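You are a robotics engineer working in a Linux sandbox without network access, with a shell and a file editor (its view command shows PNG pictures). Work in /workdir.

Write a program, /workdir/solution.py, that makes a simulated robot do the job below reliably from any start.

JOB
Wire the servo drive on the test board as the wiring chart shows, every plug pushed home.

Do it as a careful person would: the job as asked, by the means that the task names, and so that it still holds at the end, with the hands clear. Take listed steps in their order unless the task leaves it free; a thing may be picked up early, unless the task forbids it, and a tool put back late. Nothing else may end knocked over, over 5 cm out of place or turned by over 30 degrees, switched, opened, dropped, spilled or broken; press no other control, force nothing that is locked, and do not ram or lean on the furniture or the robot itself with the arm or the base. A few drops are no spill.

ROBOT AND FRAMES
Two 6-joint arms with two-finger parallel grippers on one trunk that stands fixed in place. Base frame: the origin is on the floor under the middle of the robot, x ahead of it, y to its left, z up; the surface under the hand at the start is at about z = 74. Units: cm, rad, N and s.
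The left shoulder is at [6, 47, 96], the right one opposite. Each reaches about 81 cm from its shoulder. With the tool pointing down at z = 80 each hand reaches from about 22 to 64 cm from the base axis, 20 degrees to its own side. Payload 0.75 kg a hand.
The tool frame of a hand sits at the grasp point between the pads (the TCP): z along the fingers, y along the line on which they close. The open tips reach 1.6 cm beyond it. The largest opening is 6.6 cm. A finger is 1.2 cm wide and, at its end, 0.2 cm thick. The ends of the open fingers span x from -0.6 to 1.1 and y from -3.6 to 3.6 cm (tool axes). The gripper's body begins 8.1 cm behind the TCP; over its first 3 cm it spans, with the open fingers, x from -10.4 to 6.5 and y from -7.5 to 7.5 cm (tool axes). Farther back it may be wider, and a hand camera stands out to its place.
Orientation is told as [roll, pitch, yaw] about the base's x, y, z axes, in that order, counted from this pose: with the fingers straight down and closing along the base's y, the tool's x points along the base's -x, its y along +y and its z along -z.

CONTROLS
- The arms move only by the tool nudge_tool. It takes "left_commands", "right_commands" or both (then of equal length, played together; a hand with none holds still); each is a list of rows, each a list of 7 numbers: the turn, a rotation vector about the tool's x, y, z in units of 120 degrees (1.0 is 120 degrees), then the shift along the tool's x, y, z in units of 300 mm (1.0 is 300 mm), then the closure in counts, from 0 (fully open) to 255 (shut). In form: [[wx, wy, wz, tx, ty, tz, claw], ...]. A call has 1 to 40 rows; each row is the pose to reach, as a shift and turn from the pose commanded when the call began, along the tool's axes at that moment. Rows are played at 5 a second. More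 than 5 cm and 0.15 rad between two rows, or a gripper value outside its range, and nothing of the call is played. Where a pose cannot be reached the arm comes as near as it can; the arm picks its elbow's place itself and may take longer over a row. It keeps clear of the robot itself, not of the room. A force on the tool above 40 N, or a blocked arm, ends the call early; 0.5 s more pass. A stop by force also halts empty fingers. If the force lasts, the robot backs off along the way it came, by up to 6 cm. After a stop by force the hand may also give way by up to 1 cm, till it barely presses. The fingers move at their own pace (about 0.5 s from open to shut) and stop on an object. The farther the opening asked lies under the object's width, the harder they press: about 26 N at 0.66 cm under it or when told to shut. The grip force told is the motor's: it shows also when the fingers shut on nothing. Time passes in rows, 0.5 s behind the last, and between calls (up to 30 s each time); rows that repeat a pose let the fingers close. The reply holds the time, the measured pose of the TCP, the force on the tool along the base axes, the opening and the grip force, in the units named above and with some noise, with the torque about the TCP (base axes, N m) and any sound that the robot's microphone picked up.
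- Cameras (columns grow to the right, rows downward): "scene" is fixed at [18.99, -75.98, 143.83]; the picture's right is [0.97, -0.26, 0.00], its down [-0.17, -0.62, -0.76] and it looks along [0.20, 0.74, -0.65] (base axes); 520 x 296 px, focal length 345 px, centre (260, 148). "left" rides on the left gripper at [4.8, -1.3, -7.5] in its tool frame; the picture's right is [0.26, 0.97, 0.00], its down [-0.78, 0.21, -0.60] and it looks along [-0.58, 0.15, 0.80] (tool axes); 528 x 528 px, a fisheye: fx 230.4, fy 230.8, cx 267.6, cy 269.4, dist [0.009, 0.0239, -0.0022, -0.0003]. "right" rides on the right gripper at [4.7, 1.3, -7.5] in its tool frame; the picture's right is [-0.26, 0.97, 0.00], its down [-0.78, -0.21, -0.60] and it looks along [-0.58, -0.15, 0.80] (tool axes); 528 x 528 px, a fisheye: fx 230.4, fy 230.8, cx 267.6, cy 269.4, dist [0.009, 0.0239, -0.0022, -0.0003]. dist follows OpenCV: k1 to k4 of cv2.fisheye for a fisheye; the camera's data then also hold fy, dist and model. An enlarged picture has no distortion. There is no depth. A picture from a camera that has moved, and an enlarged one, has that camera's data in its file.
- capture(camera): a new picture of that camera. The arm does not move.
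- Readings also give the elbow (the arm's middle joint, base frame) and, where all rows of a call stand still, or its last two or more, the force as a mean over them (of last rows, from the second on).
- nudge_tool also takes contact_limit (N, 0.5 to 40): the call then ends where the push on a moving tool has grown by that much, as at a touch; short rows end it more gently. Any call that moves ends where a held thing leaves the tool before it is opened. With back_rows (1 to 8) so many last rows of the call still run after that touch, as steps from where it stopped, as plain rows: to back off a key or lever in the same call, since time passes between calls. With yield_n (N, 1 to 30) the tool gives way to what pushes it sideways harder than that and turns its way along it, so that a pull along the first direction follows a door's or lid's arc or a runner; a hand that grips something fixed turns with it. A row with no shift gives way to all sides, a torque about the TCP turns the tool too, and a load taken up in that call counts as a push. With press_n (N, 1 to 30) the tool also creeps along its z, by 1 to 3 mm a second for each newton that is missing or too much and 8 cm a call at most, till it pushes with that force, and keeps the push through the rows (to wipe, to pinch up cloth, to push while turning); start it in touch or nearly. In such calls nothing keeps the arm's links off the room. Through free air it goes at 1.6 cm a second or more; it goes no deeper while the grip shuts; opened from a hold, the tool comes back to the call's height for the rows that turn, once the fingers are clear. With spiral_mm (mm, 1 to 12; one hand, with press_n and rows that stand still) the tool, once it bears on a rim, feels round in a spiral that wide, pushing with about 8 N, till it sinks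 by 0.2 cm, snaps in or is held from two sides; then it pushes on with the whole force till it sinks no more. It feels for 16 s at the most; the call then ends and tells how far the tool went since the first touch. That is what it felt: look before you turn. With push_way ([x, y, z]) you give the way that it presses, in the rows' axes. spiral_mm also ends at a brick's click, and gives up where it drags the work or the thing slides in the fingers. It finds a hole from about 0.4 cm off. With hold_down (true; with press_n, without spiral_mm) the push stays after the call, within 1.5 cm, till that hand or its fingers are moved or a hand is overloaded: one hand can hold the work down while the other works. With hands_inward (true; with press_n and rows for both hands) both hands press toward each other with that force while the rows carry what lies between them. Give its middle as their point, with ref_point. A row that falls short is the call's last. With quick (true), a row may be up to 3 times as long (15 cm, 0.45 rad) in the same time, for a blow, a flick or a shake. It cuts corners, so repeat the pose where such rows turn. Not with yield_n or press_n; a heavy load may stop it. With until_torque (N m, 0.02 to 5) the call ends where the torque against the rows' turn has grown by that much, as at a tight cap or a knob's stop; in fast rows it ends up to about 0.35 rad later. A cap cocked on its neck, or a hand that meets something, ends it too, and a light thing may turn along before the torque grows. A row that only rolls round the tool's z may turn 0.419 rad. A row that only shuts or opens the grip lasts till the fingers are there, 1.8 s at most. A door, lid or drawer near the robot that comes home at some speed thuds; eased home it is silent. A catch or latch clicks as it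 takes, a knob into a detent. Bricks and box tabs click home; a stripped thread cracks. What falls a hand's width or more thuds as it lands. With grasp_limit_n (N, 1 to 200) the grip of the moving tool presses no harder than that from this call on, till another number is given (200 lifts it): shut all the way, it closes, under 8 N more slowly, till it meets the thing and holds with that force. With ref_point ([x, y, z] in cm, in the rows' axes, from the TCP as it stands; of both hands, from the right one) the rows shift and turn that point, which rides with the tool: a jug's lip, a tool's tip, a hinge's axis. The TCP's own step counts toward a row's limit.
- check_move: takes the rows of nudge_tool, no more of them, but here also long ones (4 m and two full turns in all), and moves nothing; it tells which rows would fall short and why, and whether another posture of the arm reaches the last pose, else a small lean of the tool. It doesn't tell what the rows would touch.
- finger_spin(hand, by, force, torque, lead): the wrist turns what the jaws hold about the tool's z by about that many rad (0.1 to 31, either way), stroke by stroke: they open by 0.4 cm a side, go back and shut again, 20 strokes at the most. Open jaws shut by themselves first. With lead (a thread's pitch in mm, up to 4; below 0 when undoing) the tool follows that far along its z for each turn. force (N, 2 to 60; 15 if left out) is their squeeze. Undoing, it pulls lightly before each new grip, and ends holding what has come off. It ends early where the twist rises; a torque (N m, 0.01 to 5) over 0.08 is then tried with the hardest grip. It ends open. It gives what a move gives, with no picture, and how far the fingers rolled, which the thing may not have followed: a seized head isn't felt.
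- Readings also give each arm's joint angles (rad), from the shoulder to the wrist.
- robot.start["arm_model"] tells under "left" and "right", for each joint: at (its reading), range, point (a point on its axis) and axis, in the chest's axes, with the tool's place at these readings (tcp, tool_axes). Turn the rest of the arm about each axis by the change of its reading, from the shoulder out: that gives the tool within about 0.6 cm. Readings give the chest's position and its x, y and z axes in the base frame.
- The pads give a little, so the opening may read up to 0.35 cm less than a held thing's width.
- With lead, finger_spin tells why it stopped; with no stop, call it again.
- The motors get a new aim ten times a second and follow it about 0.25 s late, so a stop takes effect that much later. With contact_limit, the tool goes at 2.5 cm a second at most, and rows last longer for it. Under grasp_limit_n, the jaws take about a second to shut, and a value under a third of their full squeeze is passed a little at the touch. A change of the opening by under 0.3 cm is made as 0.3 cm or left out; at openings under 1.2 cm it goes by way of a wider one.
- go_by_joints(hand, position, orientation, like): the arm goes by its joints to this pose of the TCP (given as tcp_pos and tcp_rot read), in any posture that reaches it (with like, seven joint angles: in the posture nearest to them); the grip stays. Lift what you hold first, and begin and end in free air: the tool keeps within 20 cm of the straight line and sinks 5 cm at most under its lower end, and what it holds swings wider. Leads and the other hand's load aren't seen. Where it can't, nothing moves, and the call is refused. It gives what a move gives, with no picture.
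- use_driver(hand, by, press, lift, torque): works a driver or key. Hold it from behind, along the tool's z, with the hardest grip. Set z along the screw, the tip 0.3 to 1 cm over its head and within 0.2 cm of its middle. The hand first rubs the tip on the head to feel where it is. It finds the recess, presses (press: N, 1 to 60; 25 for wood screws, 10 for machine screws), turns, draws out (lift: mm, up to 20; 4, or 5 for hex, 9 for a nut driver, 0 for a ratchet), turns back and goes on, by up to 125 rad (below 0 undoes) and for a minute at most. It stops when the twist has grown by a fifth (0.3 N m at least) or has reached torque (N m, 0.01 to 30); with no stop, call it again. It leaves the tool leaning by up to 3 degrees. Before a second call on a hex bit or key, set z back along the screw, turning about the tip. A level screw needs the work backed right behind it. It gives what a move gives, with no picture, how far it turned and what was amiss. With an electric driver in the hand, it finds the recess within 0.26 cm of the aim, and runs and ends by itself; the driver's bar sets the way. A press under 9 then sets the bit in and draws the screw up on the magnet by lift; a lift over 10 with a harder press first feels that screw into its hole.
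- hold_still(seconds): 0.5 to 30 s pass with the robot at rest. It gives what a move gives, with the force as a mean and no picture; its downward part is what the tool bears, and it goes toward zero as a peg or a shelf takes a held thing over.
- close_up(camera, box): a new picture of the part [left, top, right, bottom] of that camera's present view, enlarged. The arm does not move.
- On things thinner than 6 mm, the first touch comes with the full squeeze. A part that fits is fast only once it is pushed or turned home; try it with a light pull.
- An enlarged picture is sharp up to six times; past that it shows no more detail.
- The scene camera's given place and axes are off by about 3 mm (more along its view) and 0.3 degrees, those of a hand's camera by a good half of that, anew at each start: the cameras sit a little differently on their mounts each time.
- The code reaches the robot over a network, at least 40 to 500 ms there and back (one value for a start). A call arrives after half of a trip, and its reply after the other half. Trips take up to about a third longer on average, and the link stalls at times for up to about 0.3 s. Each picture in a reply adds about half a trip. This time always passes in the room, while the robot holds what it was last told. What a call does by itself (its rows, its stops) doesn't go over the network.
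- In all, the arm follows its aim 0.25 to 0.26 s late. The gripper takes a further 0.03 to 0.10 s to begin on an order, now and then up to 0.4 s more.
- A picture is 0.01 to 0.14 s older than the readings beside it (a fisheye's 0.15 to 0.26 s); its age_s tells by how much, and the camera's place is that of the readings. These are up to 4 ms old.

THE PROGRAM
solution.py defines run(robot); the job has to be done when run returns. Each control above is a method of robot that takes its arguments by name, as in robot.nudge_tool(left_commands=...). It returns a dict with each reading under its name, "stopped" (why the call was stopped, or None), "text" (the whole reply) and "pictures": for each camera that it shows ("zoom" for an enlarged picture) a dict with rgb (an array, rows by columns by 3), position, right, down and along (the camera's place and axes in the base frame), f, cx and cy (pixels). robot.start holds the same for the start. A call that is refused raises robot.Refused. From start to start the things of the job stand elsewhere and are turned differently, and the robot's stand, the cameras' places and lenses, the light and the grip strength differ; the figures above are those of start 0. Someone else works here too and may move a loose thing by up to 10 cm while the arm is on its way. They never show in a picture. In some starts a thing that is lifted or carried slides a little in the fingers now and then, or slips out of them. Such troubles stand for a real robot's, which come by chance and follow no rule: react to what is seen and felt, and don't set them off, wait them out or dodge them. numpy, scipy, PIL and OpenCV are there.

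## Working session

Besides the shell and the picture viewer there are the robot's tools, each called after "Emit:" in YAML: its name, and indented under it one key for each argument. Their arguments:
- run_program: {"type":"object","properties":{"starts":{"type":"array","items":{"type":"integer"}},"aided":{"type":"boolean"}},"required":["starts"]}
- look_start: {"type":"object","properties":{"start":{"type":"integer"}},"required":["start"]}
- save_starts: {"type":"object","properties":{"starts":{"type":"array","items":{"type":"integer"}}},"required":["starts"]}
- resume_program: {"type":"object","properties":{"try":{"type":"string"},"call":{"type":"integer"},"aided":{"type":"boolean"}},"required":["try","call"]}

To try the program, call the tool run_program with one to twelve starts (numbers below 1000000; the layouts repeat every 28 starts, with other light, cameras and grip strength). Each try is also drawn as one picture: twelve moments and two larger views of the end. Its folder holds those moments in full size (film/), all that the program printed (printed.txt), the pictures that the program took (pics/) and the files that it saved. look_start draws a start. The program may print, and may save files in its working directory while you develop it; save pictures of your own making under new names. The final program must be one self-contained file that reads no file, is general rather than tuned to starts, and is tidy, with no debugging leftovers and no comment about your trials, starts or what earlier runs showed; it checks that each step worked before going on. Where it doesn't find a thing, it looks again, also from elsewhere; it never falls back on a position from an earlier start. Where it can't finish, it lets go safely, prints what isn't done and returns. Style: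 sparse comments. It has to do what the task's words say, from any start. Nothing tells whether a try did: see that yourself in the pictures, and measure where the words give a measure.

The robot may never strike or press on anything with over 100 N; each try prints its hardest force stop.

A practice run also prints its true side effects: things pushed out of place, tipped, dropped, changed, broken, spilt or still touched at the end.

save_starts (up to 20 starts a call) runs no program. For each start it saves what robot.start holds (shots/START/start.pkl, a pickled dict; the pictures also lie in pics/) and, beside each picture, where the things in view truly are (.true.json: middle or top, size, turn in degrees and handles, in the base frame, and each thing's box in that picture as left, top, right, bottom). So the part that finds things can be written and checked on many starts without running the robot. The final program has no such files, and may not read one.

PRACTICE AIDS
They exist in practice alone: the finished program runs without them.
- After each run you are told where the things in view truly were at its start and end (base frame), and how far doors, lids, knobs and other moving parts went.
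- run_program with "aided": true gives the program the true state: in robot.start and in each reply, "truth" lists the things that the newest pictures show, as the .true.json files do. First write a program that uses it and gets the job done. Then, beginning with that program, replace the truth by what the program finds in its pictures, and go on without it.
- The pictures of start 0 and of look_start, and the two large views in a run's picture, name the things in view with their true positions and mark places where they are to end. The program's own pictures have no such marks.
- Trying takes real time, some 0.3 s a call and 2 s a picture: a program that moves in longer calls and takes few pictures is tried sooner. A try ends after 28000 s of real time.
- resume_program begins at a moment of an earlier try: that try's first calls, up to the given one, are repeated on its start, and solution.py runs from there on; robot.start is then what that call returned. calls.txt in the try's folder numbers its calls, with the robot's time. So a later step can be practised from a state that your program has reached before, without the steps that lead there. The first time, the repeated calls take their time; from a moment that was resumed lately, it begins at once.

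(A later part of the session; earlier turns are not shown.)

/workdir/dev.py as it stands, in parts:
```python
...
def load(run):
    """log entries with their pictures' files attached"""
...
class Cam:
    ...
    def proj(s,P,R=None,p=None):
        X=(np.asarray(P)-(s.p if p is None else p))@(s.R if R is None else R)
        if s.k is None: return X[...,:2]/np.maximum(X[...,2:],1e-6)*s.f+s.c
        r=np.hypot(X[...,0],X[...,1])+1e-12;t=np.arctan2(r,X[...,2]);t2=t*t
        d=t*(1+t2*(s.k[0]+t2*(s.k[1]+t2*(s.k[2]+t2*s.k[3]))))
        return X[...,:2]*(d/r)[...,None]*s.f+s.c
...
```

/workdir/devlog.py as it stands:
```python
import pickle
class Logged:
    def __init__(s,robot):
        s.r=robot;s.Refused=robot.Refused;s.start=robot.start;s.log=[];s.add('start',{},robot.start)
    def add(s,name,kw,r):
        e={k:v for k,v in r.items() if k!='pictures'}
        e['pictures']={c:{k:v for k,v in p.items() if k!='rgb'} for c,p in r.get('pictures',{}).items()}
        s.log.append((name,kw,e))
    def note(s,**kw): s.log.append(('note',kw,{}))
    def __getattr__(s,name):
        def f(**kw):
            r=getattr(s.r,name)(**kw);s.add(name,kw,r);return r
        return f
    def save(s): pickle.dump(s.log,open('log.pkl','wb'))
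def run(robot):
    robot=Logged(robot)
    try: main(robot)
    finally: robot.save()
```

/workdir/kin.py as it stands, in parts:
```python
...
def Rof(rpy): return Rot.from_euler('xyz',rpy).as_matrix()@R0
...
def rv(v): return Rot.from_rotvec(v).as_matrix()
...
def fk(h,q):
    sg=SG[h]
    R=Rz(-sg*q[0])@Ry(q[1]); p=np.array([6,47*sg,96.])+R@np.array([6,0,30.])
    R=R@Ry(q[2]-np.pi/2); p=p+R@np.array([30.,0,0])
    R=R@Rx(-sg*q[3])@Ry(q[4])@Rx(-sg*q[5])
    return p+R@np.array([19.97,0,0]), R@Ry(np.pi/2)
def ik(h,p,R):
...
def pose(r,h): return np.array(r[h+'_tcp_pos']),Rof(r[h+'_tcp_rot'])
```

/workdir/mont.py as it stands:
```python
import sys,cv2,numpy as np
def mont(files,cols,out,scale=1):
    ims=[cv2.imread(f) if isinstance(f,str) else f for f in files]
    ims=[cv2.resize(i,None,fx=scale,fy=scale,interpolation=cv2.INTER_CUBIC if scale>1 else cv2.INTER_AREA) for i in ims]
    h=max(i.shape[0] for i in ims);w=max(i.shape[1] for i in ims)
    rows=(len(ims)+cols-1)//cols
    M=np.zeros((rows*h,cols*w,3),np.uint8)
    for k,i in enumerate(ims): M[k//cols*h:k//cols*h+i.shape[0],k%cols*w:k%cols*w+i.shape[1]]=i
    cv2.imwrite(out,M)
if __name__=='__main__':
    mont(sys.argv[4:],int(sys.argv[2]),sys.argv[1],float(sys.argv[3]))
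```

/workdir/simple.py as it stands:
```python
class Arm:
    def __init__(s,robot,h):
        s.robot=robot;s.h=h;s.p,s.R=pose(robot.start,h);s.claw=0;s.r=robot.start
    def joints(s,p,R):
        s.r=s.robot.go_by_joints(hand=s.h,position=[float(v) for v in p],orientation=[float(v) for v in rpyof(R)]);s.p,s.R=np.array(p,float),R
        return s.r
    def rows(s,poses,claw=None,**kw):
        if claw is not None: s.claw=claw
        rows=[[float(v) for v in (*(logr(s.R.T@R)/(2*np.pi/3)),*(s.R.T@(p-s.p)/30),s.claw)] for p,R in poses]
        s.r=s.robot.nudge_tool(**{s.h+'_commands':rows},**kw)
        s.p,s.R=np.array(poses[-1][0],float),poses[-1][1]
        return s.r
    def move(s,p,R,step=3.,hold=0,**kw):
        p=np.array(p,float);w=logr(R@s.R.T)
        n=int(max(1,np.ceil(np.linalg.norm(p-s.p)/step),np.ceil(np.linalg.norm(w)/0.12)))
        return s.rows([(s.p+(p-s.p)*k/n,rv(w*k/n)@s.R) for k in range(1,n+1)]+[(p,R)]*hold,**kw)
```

```bash
cd /workdir; cat > b2.py <<'E'
from dev import *
S=pickle.load(open('runs/006_start0/sfm.pkl','rb'));x=S['sim'];G=rv(x[:3])
W=lambda P:(P-[45,0,80])@G.T*(1+x[6])+[45,0,80]+x[3:6]
H=W(S['holes']);X=W(S['X'][S['good']>=4])
Y=np.linalg.svd(H[:9]-H[:9].mean(0))[2][0];Y*=np.sign(Y[1]);Xa=np.cross(Y,[0,0,1]);Xa/=np.linalg.norm(Xa);B=np.array([Xa,Y,np.cross(Xa,Y)]).T;o=H[2:7].mean(0)
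for it in range(3):
    L=(X-o)@B;m=(abs(L[:,0])<0.15)&(L[:,2]>-.6)&(L[:,2]<2.4)&(abs(L[:,1])<30)
    c=np.polyfit(L[m,2],L[m,0],1);print(m.sum(),c,np.std(L[m,0]-np.polyval(c,L[m,2])))
    if it==0: print('tilt of face from fit',c[0]);break
print('B',B,o);print((H-o)@B)
L=(X-o)@B
for nm,y0,y1 in (('motor',17,30),('ctrl',-12,12),('pedal',-22,-16),('key',-31,-23),('lamp',-38,-33)):
    m=(L[:,1]>y0)&(L[:,1]<y1)&(L[:,0]>.5)&(L[:,0]<9)&(L[:,2]>1.5)&(L[:,2]<7);print(nm,np.sort(L[m,2]).round(2)[::max(1,m.sum()//25)])
    m=(L[:,1]>y0)&(L[:,1]<y1)&(abs(L[:,0])<.4)&(L[:,2]>-.6)&(L[:,2]<2.4);print('   face',m.sum(),np.median(L[m,0]))
m=(L[:,0]>9)&(L[:,0]<30)&(L[:,2]>3)&(abs(L[:,1]-5)<22);A=np.c_[np.ones(m.sum()),L[m,1],L[m,2]];w=np.ones(m.sum())
for it in range(20):
    c=np.linalg.lstsq(A*w[:,None],L[m,0]*w,rcond=None)[0];w=1/(1+((A@c-L[m,0])/.2)**2)
print('chart plane x=',c,np.degrees(np.arctan(c[2])))
views=[]
for i,p,h in S['V']:
    if S['cnt'][i]<50: continue
    c=Cam(p);c.R=B.T@G@S['R'][i];c.p=(W(S['P'][i])-o)@B;views.append((c,p['file'],h))
pickle.dump((views,B,o,L),open('views0.pkl','wb'))
E
python3 b2.py; cat > b3.py <<'E'
from dev import *
views,B,o,L=pickle.load(open('views0.pkl','rb'))
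def ortho(c,f,org,u,v,w,h,s):
    g=np.mgrid[0:h,0:w];P=np.array(org)+(g[1][...,None]+.5)*s*np.array(u)+(g[0][...,None]+.5)*s*np.array(v)
    uv=c.proj(P).astype(np.float32);return cv2.remap(cv2.imread(f),uv,None,cv2.INTER_CUBIC)
if __name__=='__main__':
    Z=[v for v in views if v[0].k is None]
    ims=[ortho(c,f,[0,32,6],[0,-1,0],[0,0,-1],1850,275,.04) for c,f,h in [Z[i] for i in (1,4,5,8,10,12)]]
    for im in ims:
        for y in range(30,-42,-2): cv2.line(im,(int((32-y)/.04),0),(int((32-y)/.04),12 if y%10 else 30),(0,0,255))
        for z in range(5,-5,-1): cv2.line(im,(0,int((6-z)/.04)),(1850 if z in(0,-4) else 10,int((6-z)/.04)),(0,0,255))
    mont(ims,1,'v/a.png')
E
python3 b3.py
```

```text
175 [-0.013 -0.003] 0.03350975216927572
tilt of face from fit -0.013494799369610821
B [[ 1.     0.018  0.   ]
 [-0.018  1.     0.002]
 [ 0.    -0.002  1.   ]] [52.023 -7.167 78.439]
[[  0.012  25.87    0.006]
 [ -0.015  20.873   0.016]
 [ -0.034   9.203   0.022]
 [ -0.003   4.602   0.004]
 [  0.011   0.003  -0.005]
 [  0.013  -4.602  -0.01 ]
 [  0.013  -9.207  -0.01 ]
 [  0.02  -19.117  -0.005]
 [ -0.033 -27.09    0.035]
 [ -0.026 -35.533   0.038]]
motor [3.05 3.08 3.12 3.13 3.59 3.97 3.99 4.07 4.33 4.37 4.81 4.83]
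   face 24 -0.03891969491665237
ctrl [3.15 3.17 3.18 3.23 3.33 3.36 3.79]
   face 133 -0.02462985908316024
pedal [2.68 3.33 3.42 3.42 3.43]
   face 12 0.0017136905789738644
key [2.94 3.17 3.22 3.22 3.28 3.34]
   face 16 -0.06373495279490747
lamp []
   face 4 -0.02053039396022457
chart plane x= [15.246 -0.015  0.565] 29.48751294789767
```

View /workdir/v/a.png

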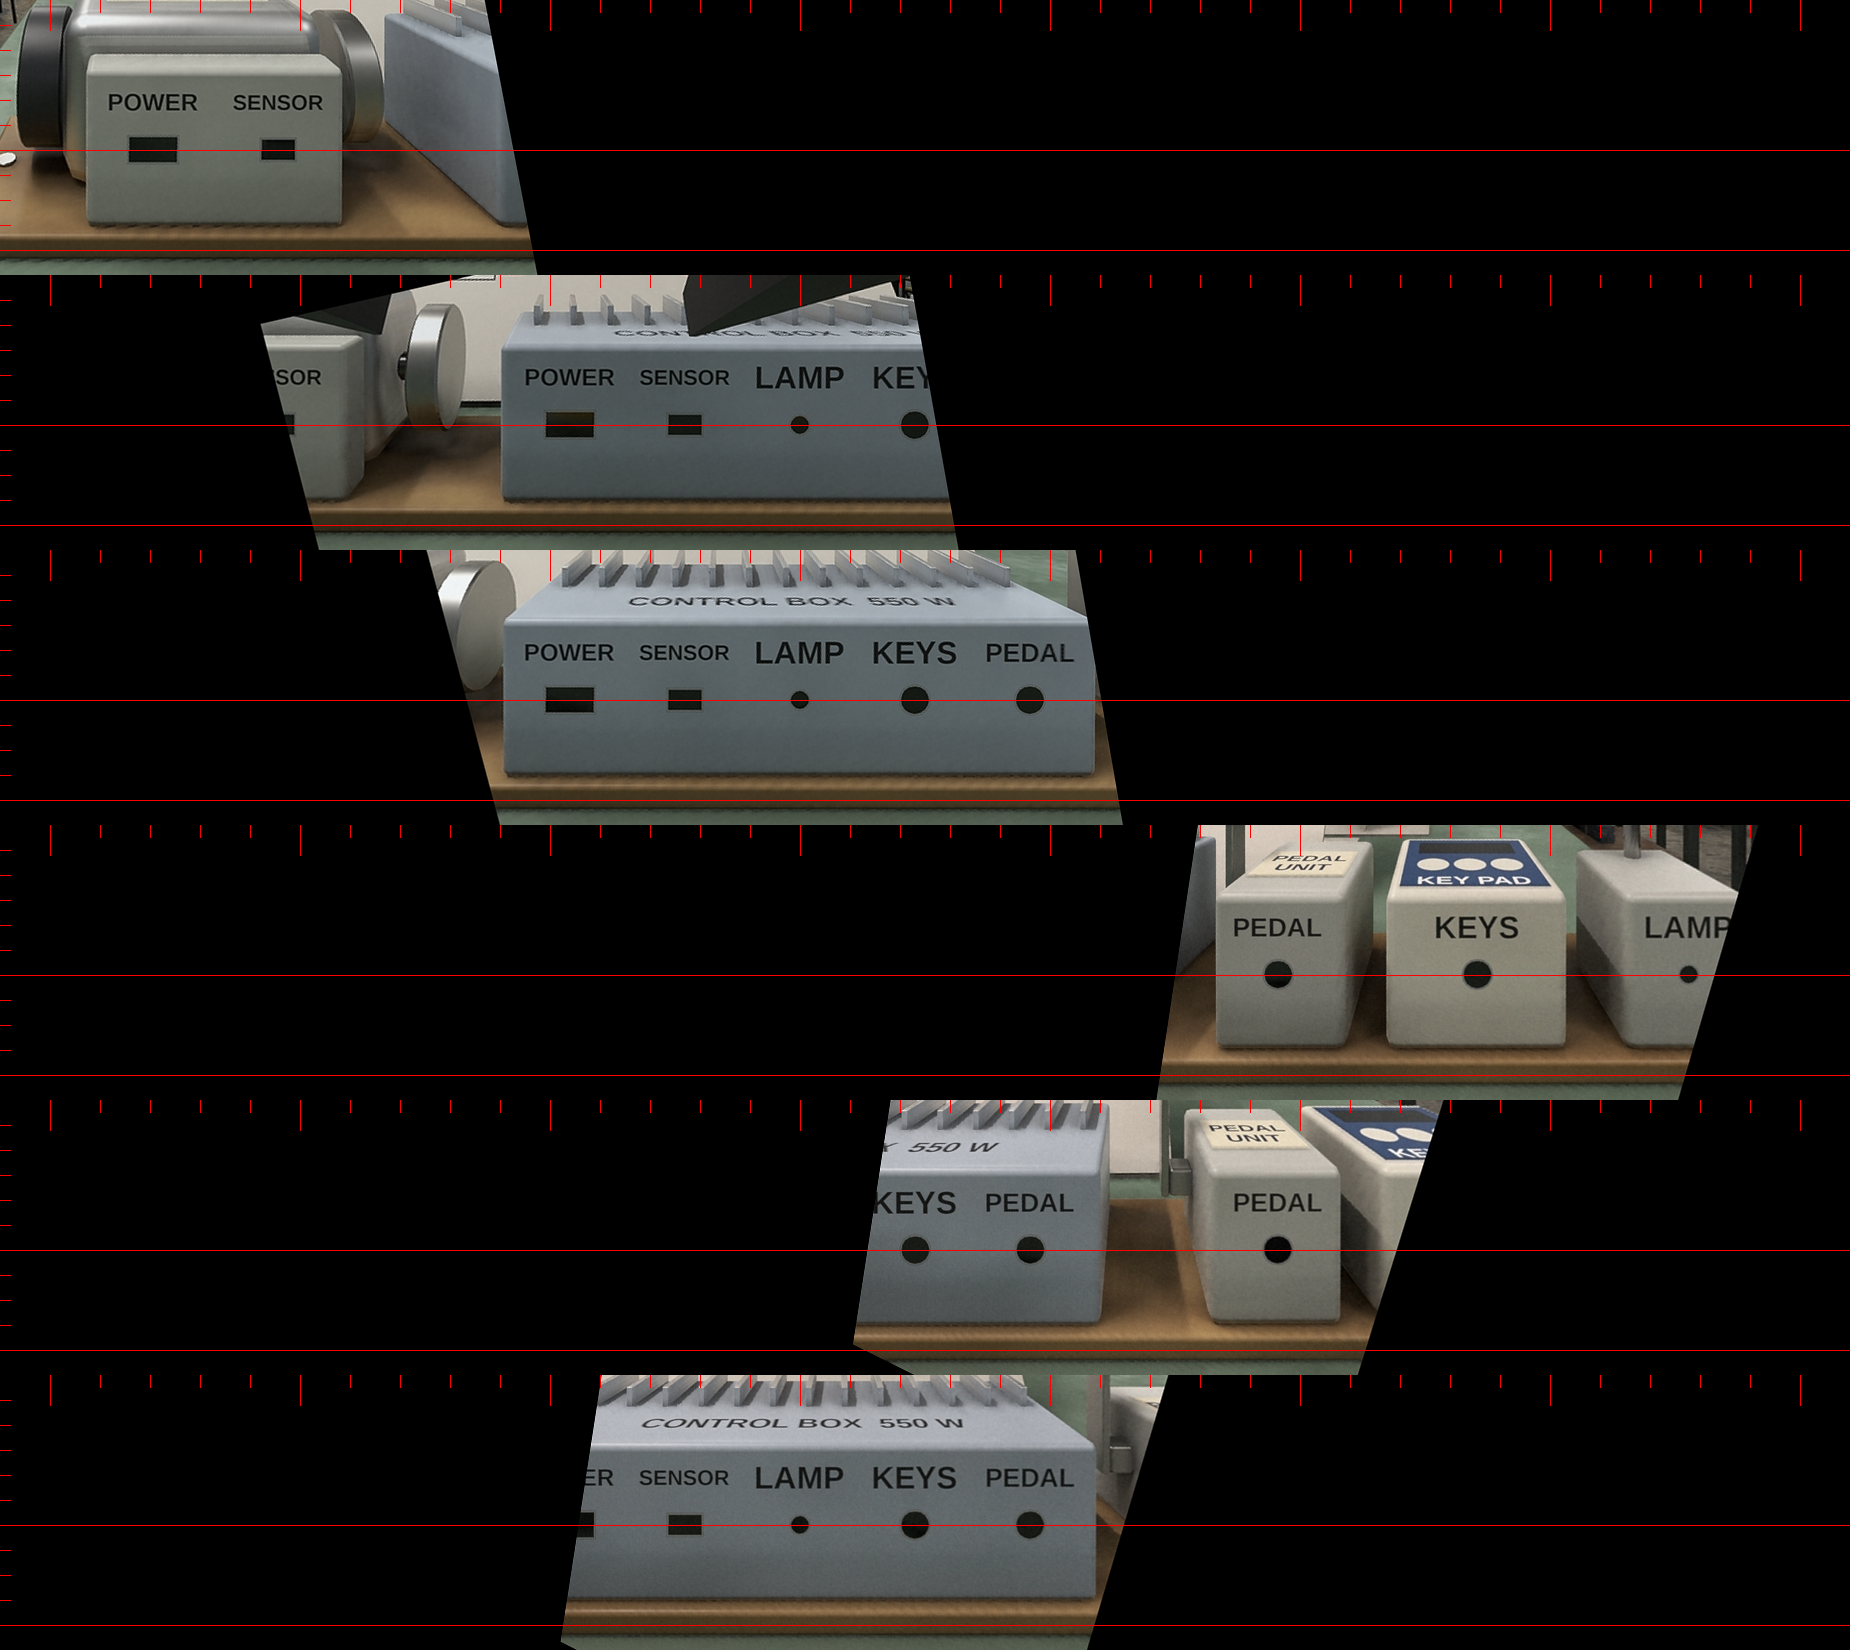

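```bash
cd /workdir; cat > exp.py <<'E'
def main(robot):
    a=Arm(robot,'right')
    p=np.array([46,-12,80.]);R=Rof([0,-0.45,0])
    a.joints(p+[0,0,3],R)
    q0=ik('right',p,R)
    np.set_printoptions(precision=1,suppress=True,linewidth=200,floatmode='fixed')
    def show(tag):
        qc=ik('right',a.p,a.R);q=ik('right',*pose(a.r,'right'))
        print(tag,'%.1f'%a.r['t'],'q',(q-q0)*1e3,'e',(q-qc)*1e3,'F',a.r['right_ft_force'],file=open('o.txt','a'))
        robot.note(qc=qc,q=q)
    a.move(p,R);show('go')
    d=np.array([-2,2,-2,3,3,-3])*1e-3
    k=0
    for hold in (0,3,8):
        for j in range(6):
            k+=1;a.rows([fk('right',q0+k*d)]*(1+hold));show('h%d'%hold)
    for j in range(4):
        a.rows([fk('right',q0+k*d)]);show('zero')
    for j in range(3):
        a.r=robot.hold_still(seconds=0.5);show('hold')
    for j in range(6):
        k+=1;a.rows([fk('right',q0+k*d)]);a.r=robot.hold_still(seconds=0.5);show('s+h')
    for j in range(6):
        a.rows([fk('right',q0+(k+i/5)*d) for i in range(1,6)]);k+=1;show('slow')
    for rep in range(6):
        sg=1 if rep%2 else -1
        A=np.array([8,30,18,14,14,14])*1e-3
        n=10
        a.rows([fk('right',q0+A*sg*(-1)**k*(1-k/n)) for k in range(n+1) for _ in range(1+rep//4)]);show('dither')
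E
cat kin.py devlog.py simple.py exp.py > solution.py
```

```text
(no output)
```

Emit:
run_program:
  starts: [0]

```text
start 0: the program crashed; ended at 66 s after 46 calls; force stops 0; side effects: none; picture: runs/007_start0/film.png
truly, at the start (base frame, cm): black lead middle [46.7, -7.6, 74.3]; black plug middle [45.5, 11.6, 74.7], turned 3.0 degrees; black plug middle [47.8, -26.9, 74.7], turned -177.0 degrees; yellow lead middle [39.9, -17.6, 74.3]; yellow plug middle [39.5, 1.7, 74.7], turned 1.0 degrees; yellow plug middle [40.0, -36.9, 74.7], turned -179.0 degrees; blue lead middle [35.7, -4.4, 74.4]; blue plug middle [35.0, 14.7, 74.8], turned 7.0 degrees; blue plug middle [31.0, -22.8, 74.8], turned 156.0 degrees; green lead middle [33.9, -15.6, 74.4]; green plug middle [35.5, 3.9, 74.8], turned -5.0 degrees; green plug middle [32.0, -35.1, 74.8], turned 175.0 degrees; red lead middle [30.6, 0.2, 74.3]; red plug middle [32.4, 26.3, 74.8], turned -4.0 degrees; red plug middle [28.5, -25.9, 74.8], turned 177.0 degrees; wiring chart middle [75.0, -1.7, 87.3], turned -89.0 degrees
truly, at the end (base frame, cm): black lead middle [46.7, -7.6, 74.3]; black plug middle [45.5, 11.6, 74.7], turned 3.0 degrees; black plug middle [47.8, -26.9, 74.7], turned -177.0 degrees; yellow lead middle [39.9, -17.6, 74.3]; yellow plug middle [39.5, 1.7, 74.7], turned 1.0 degrees; yellow plug middle [40.0, -36.9, 74.7], turned -179.0 degrees; blue lead middle [35.7, -4.4, 74.4]; blue plug middle [35.0, 14.7, 74.8], turned 7.0 degrees; blue plug middle [31.0, -22.8, 74.8], turned 156.0 degrees; green lead middle [33.9, -15.6, 74.4]; green plug middle [35.5, 3.9, 74.8], turned -5.0 degrees; green plug middle [32.0, -35.1, 74.8], turned 175.0 degrees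; red lead middle [30.6, 0.2, 74.3]; red plug middle [32.4, 26.3, 74.8], turned -4.0 degrees; red plug middle [28.5, -25.9, 74.8], turned 177.0 degrees; wiring chart middle [75.0, -1.7, 87.3], turned -89.0 degrees
Traceback (most recent call last):
  File "solution.py", line 54, in run
    try: main(robot)
         ~~~~^^^^^^^
  File "solution.py", line 100, in main
    a.rows([fk('right',q0+A*sg*(-1)**k*(1-k/n)) for k in range(n+1) for _ in range(1+rep//4)]);show('dither')
    ~~~~~~^^^^^^^^^^^^^^^^^^^^^^^^^^^^^^^^^^^^^^^^^^^^^^^^^^^^^^^^^^^^^^^^^^^^^^^^^^^^^^^^^^^^
  File "solution.py", line 65, in rows
    s.r=s.robot.nudge_tool(**{s.h+'_commands':rows},**kw)
        ~~~~~~~~~~~~~~~~~~^^^^^^^^^^^^^^^^^^^^^^^^^^^^^^^
  File "solution.py", line 49, in f
    r=getattr(s.r,name)(**kw);s.add(name,kw,r);return r
Refused: row 1 steps farther than a row can; nothing moved
```

```bash
cd /workdir; cat runs/007_start0/o.txt
```

```text
go 2.8 q [ 0.9  4.1 -3.4  8.5  7.2 -5.5] e [ 0.9  4.1 -3.4  8.5  7.2 -5.5] F [2.5, 2.3, 3.4]
h0 3.8 q [-0.6  5.1  2.7  3.8  1.6 -2.8] e [ 1.4  3.1  4.7  0.8 -1.4  0.2] F [2.2, 2.5, 3.4]
h0 4.7 q [-2.4  6.3  2.4  3.2  0.9 -1.9] e [ 1.6  2.3  6.4 -2.8 -5.1  4.1] F [1.3, 1.2, 4.2]
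h0 5.7 q [-3.4  9.0  3.7  7.4  0.4 -7.5] e [ 2.6  3.0  9.7 -1.6 -8.6  1.5] F [-3.6, -3.3, 1.9]
h0 6.6 q [ -4.5  15.3   1.4  15.8  10.0 -11.1] e [ 3.5  7.3  9.4  3.8 -2.0  0.9] F [-9.0, -10.1, 1.7]
h0 7.6 q [ -6.9  18.2  -1.8  18.2  11.8 -15.3] e [ 3.1  8.2  8.2  3.2 -3.2 -0.3] F [-8.3, -9.1, 2.4]
h0 8.6 q [ -8.6  18.5  -1.1  17.6  11.1 -14.2] e [ 3.4  6.5 10.9 -0.4 -6.9  3.8] F [-7.0, -8.7, 2.6]
h3 10.2 q [-10.6  18.6  -1.2  17.8  10.7 -15.3] e [  3.4   4.6  12.8  -3.2 -10.3   5.7] F [-4.1, -4.3, 2.9]
h3 11.7 q [-12.9  23.8  -6.2  25.0  26.0 -24.0] e [ 3.1  7.8  9.8  1.0  2.0 -0.0] F [-7.2, -10.0, 3.2]
h3 13.2 q [-15.1  25.7  -6.9  27.5  24.8 -27.6] e [ 2.9  7.7 11.1  0.5 -2.2 -0.6] F [-7.9, -8.5, 2.3]
h3 14.8 q [-17.0  25.4  -6.0  24.3  23.6 -24.9] e [ 3.0  5.4 14.0 -5.7 -6.4  5.1] F [-4.7, -5.1, 2.3]
h3 16.3 q [-20.1  28.4 -13.4  37.7  34.0 -33.1] e [ 1.9  6.4  8.6  4.7  1.0 -0.1] F [-9.3, -9.8, 2.5]
h3 18.0 q [-23.4  28.3 -13.7  40.6  35.3 -37.7] e [ 0.6  4.3 10.3  4.6 -0.7 -1.7] F [-8.1, -8.3, 2.1]
h8 20.6 q [-23.8  30.1 -15.7  40.0  36.3 -39.4] e [ 2.2  4.1 10.3  1.0 -2.7 -0.4] F [-5.5, -6.5, 1.8]
h8 23.1 q [-25.8  29.8 -14.3  39.4  35.3 -38.6] e [ 2.2  1.8 13.7 -2.6 -6.7  3.4] F [-3.2, -3.8, 3.6]
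h8 25.7 q [-27.9  29.8 -14.0  49.2  34.8 -48.1] e [  2.1  -0.2  16.0   4.2 -10.2  -3.1] F [-6.6, -6.9, 2.4]
h8 28.3 q [-28.6  35.3 -19.5  50.9  47.7 -48.5] e [ 3.4  3.3 12.5  2.9 -0.3 -0.5] F [-8.5, -9.4, 2.7]
h8 30.8 q [-29.6  35.7 -19.6  48.9  47.5 -47.7] e [ 4.4  1.7 14.4 -2.1 -3.5  3.3] F [-5.4, -5.6, 3.2]
h8 33.4 q [-32.3  37.4 -20.9  55.2  53.0 -48.5] e [ 3.7  1.4 15.1  1.2 -1.0  5.5] F [-6.2, -5.7, 2.7]
zero 34.4 q [-32.3  37.4 -20.9  55.2  53.0 -48.5] e [ 3.7  1.4 15.1  1.2 -1.0  5.5] F [-6.0, -5.6, 3.6]
zero 35.3 q [-32.3  37.4 -20.9  55.2  53.0 -48.5] e [ 3.7  1.4 15.1  1.2 -1.0  5.5] F [-5.8, -6.6, 3.9]
zero 36.3 q [-32.3  37.4 -20.9  55.2  53.0 -48.5] e [ 3.7  1.4 15.1  1.2 -1.0  5.5] F [-5.8, -5.9, 2.5]
zero 37.3 q [-32.3  37.4 -20.9  55.2  53.0 -48.5] e [ 3.7  1.4 15.1  1.2 -1.0  5.5] F [-5.5, -6.3, 3.1]
hold 38.6 q [-32.3  37.4 -20.9  55.2  53.0 -48.5] e [ 3.7  1.4 15.1  1.2 -1.0  5.5] F [-5.3, -6.4, 3.5]
hold 39.9 q [-32.3  37.4 -20.9  55.2  53.0 -48.5] e [ 3.7  1.4 15.1  1.2 -1.0  5.5] F [-5.9, -5.3, 3.8]
hold 41.1 q [-32.3  37.4 -20.9  55.2  53.0 -48.5] e [ 3.7  1.4 15.1  1.2 -1.0  5.5] F [-5.7, -4.9, 2.8]
s+h 43.5 q [-34.4  41.2 -23.3  56.6  52.8 -53.1] e [ 3.6  3.2 14.7 -0.4 -4.2  3.9] F [-5.6, -5.5, 1.9]
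s+h 45.8 q [-35.7  41.5 -23.9  56.7  53.3 -52.6] e [ 4.3  1.5 16.1 -3.3 -6.7  7.4] F [-3.0, -2.2, 3.0]
s+h 48.0 q [-40.2  41.2 -23.3  67.1  53.5 -66.7] e [ 1.8 -0.8 18.7  4.1 -9.5 -3.7] F [-8.3, -8.5, 2.6]
s+h 50.4 q [-42.5  43.0 -21.5  65.6  54.7 -64.8] e [  1.5  -1.0  22.5  -0.4 -11.3   1.2] F [-8.9, -8.6, 2.4]
s+h 52.8 q [-43.5  47.4 -30.9  66.6  68.9 -66.3] e [ 2.5  1.4 15.1 -2.4 -0.1  2.7] F [-8.8, -8.7, 3.1]
s+h 55.1 q [-46.0  49.5 -29.2  67.5  65.7 -70.1] e [ 2.0  1.5 18.8 -4.5 -6.3  1.9] F [-9.1, -8.7, 2.6]
slow 56.9 q [-47.7  56.6 -44.0  81.0  80.7 -76.2] e [ 2.3  6.6  6.0  6.0  5.7 -1.2] F [-7.9, -6.7, 2.0]
slow 58.7 q [-48.7  56.4 -43.3  79.4  79.8 -74.8] e [3.3 4.4 8.7 1.4 1.8 3.2] F [-7.3, -7.0, 3.1]
slow 60.5 q [-50.5  56.7 -44.0  79.8  79.5 -76.8] e [ 3.5  2.7 10.0 -1.2 -1.5  4.2] F [-0.4, 0.3, 3.3]
slow 62.3 q [-53.4  59.6 -44.1  86.8  85.0 -87.2] e [ 2.6  3.6 11.9  2.8  1.0 -3.2] F [-8.9, -8.6, 2.3]
slow 64.1 q [-55.9  62.0 -46.9  89.0  87.0 -89.5] e [ 2.1  4.0 11.1  2.0 -0.0 -2.5] F [-6.3, -5.8, 2.6]
slow 65.9 q [-57.4  63.0 -49.3  88.6  89.5 -91.0] e [ 2.6  3.0 10.7 -1.4 -0.5 -1.0] F [-5.8, -5.0, 3.4]
```

```bash
cd /workdir; mkdir -p src; cat > mk_tmpl.py <<'E'
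from b3 import *
import zlib,base64
SOCK=[('POWER',25.87),('SENSOR',20.87),('POWER',9.2),('SENSOR',4.6),('LAMP',0),('KEYS',-4.6),('PEDAL',-9.2),('PEDAL',-19.12),('KEYS',-27.09),('LAMP',-35.53)]
acc={}
for w,y in SOCK:
    for c,f,h in views:
        if c.k is not None: continue
        uv=c.proj([[0,y+2.4,2.8],[0,y-2.4,2.8],[0,y-2.4,-1],[0,y+2.4,-1]])
        if uv.min()<0 or uv.max()>527 or abs(c.p[1]-y)>9: continue
        g=cv2.cvtColor(ortho(c,f,[0,y+2.1,2.6],[0,-1,0],[0,0,-1],168,140,.025),cv2.COLOR_BGR2GRAY).astype(np.float32)
        bg=cv2.GaussianBlur(cv2.morphologyEx(g,cv2.MORPH_CLOSE,np.ones((61,61))),(0,0),5)*.97
        k=np.clip(1-g/bg,0,1);k/=np.percentile(k[:56],97)
        hole=(k[70:]>.6*k[104,84]);ys,xs=np.nonzero(hole)
        dx,dy=xs.mean()+.5-84,ys.mean()+70.5-104
        k=cv2.warpAffine(k,np.float32([[1,0,-dx],[0,1,-dy]]),k.shape[::-1],borderMode=cv2.BORDER_REPLICATE)
        print(w,y,h,round(dx*.025,3),round(dy*.025,3),'area',hole.sum()*.025**2,np.ptp(xs)*.025,np.ptp(ys)*.025)
        acc.setdefault(w,[]).append(k)
out=[]
for w in ['POWER','SENSOR','LAMP','KEYS','PEDAL']:
    k=np.median(acc[w],0)[:56];k=np.clip((k-.15)/.7,0,1);out.append(cv2.resize(k,(84,28),interpolation=cv2.INTER_AREA))
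Q=np.round(np.vstack(out)*3).astype(np.uint8)
cv2.imwrite('v/a.png',cv2.resize(Q*85,None,fx=4,fy=4,interpolation=cv2.INTER_NEAREST))
s=base64.b64encode(zlib.compress(Q.tobytes(),9)).decode();print(len(s))
open('words.txt','w').write('\n'.join('    "%s"'%s[i:i+110] for i in range(0,len(s),110)))
E
python3 mk_tmpl.py | awk 'NR%3==0 || NF==1'
```

```text
POWER 25.87 left -0.003 -0.014 area 1.9075000000000004 1.925 1.0
SENSOR 20.87 left -0.009 -0.004 area 1.0550000000000002 1.3250000000000002 0.8
POWER 9.2 left -0.008 -0.001 area 1.9068750000000003 1.925 0.9750000000000001
SENSOR 4.6 left -0.003 0.001 area 1.0550000000000002 1.3250000000000002 0.775
SENSOR 4.6 right -0.005 0.001 area 1.0456250000000002 1.3250000000000002 0.775
LAMP 0 left -0.006 -0.0 area 0.3893750000000001 0.7000000000000001 0.7000000000000001
LAMP 0 right -0.005 -0.001 area 0.3737500000000001 0.7000000000000001 0.675
KEYS -4.6 right 0.006 0.004 area 0.9218750000000002 1.1 1.05
PEDAL -9.2 right 0.015 -0.002 area 0.9256250000000001 1.075 1.05
PEDAL -19.12 right 0.008 -0.017 area 0.9237500000000002 1.1 1.05
KEYS -27.09 right -0.003 -0.025 area 0.9387500000000002 1.075 1.075
LAMP -35.53 right 0.013 -0.024 area 0.37687500000000007 0.7000000000000001 0.675
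1488
```

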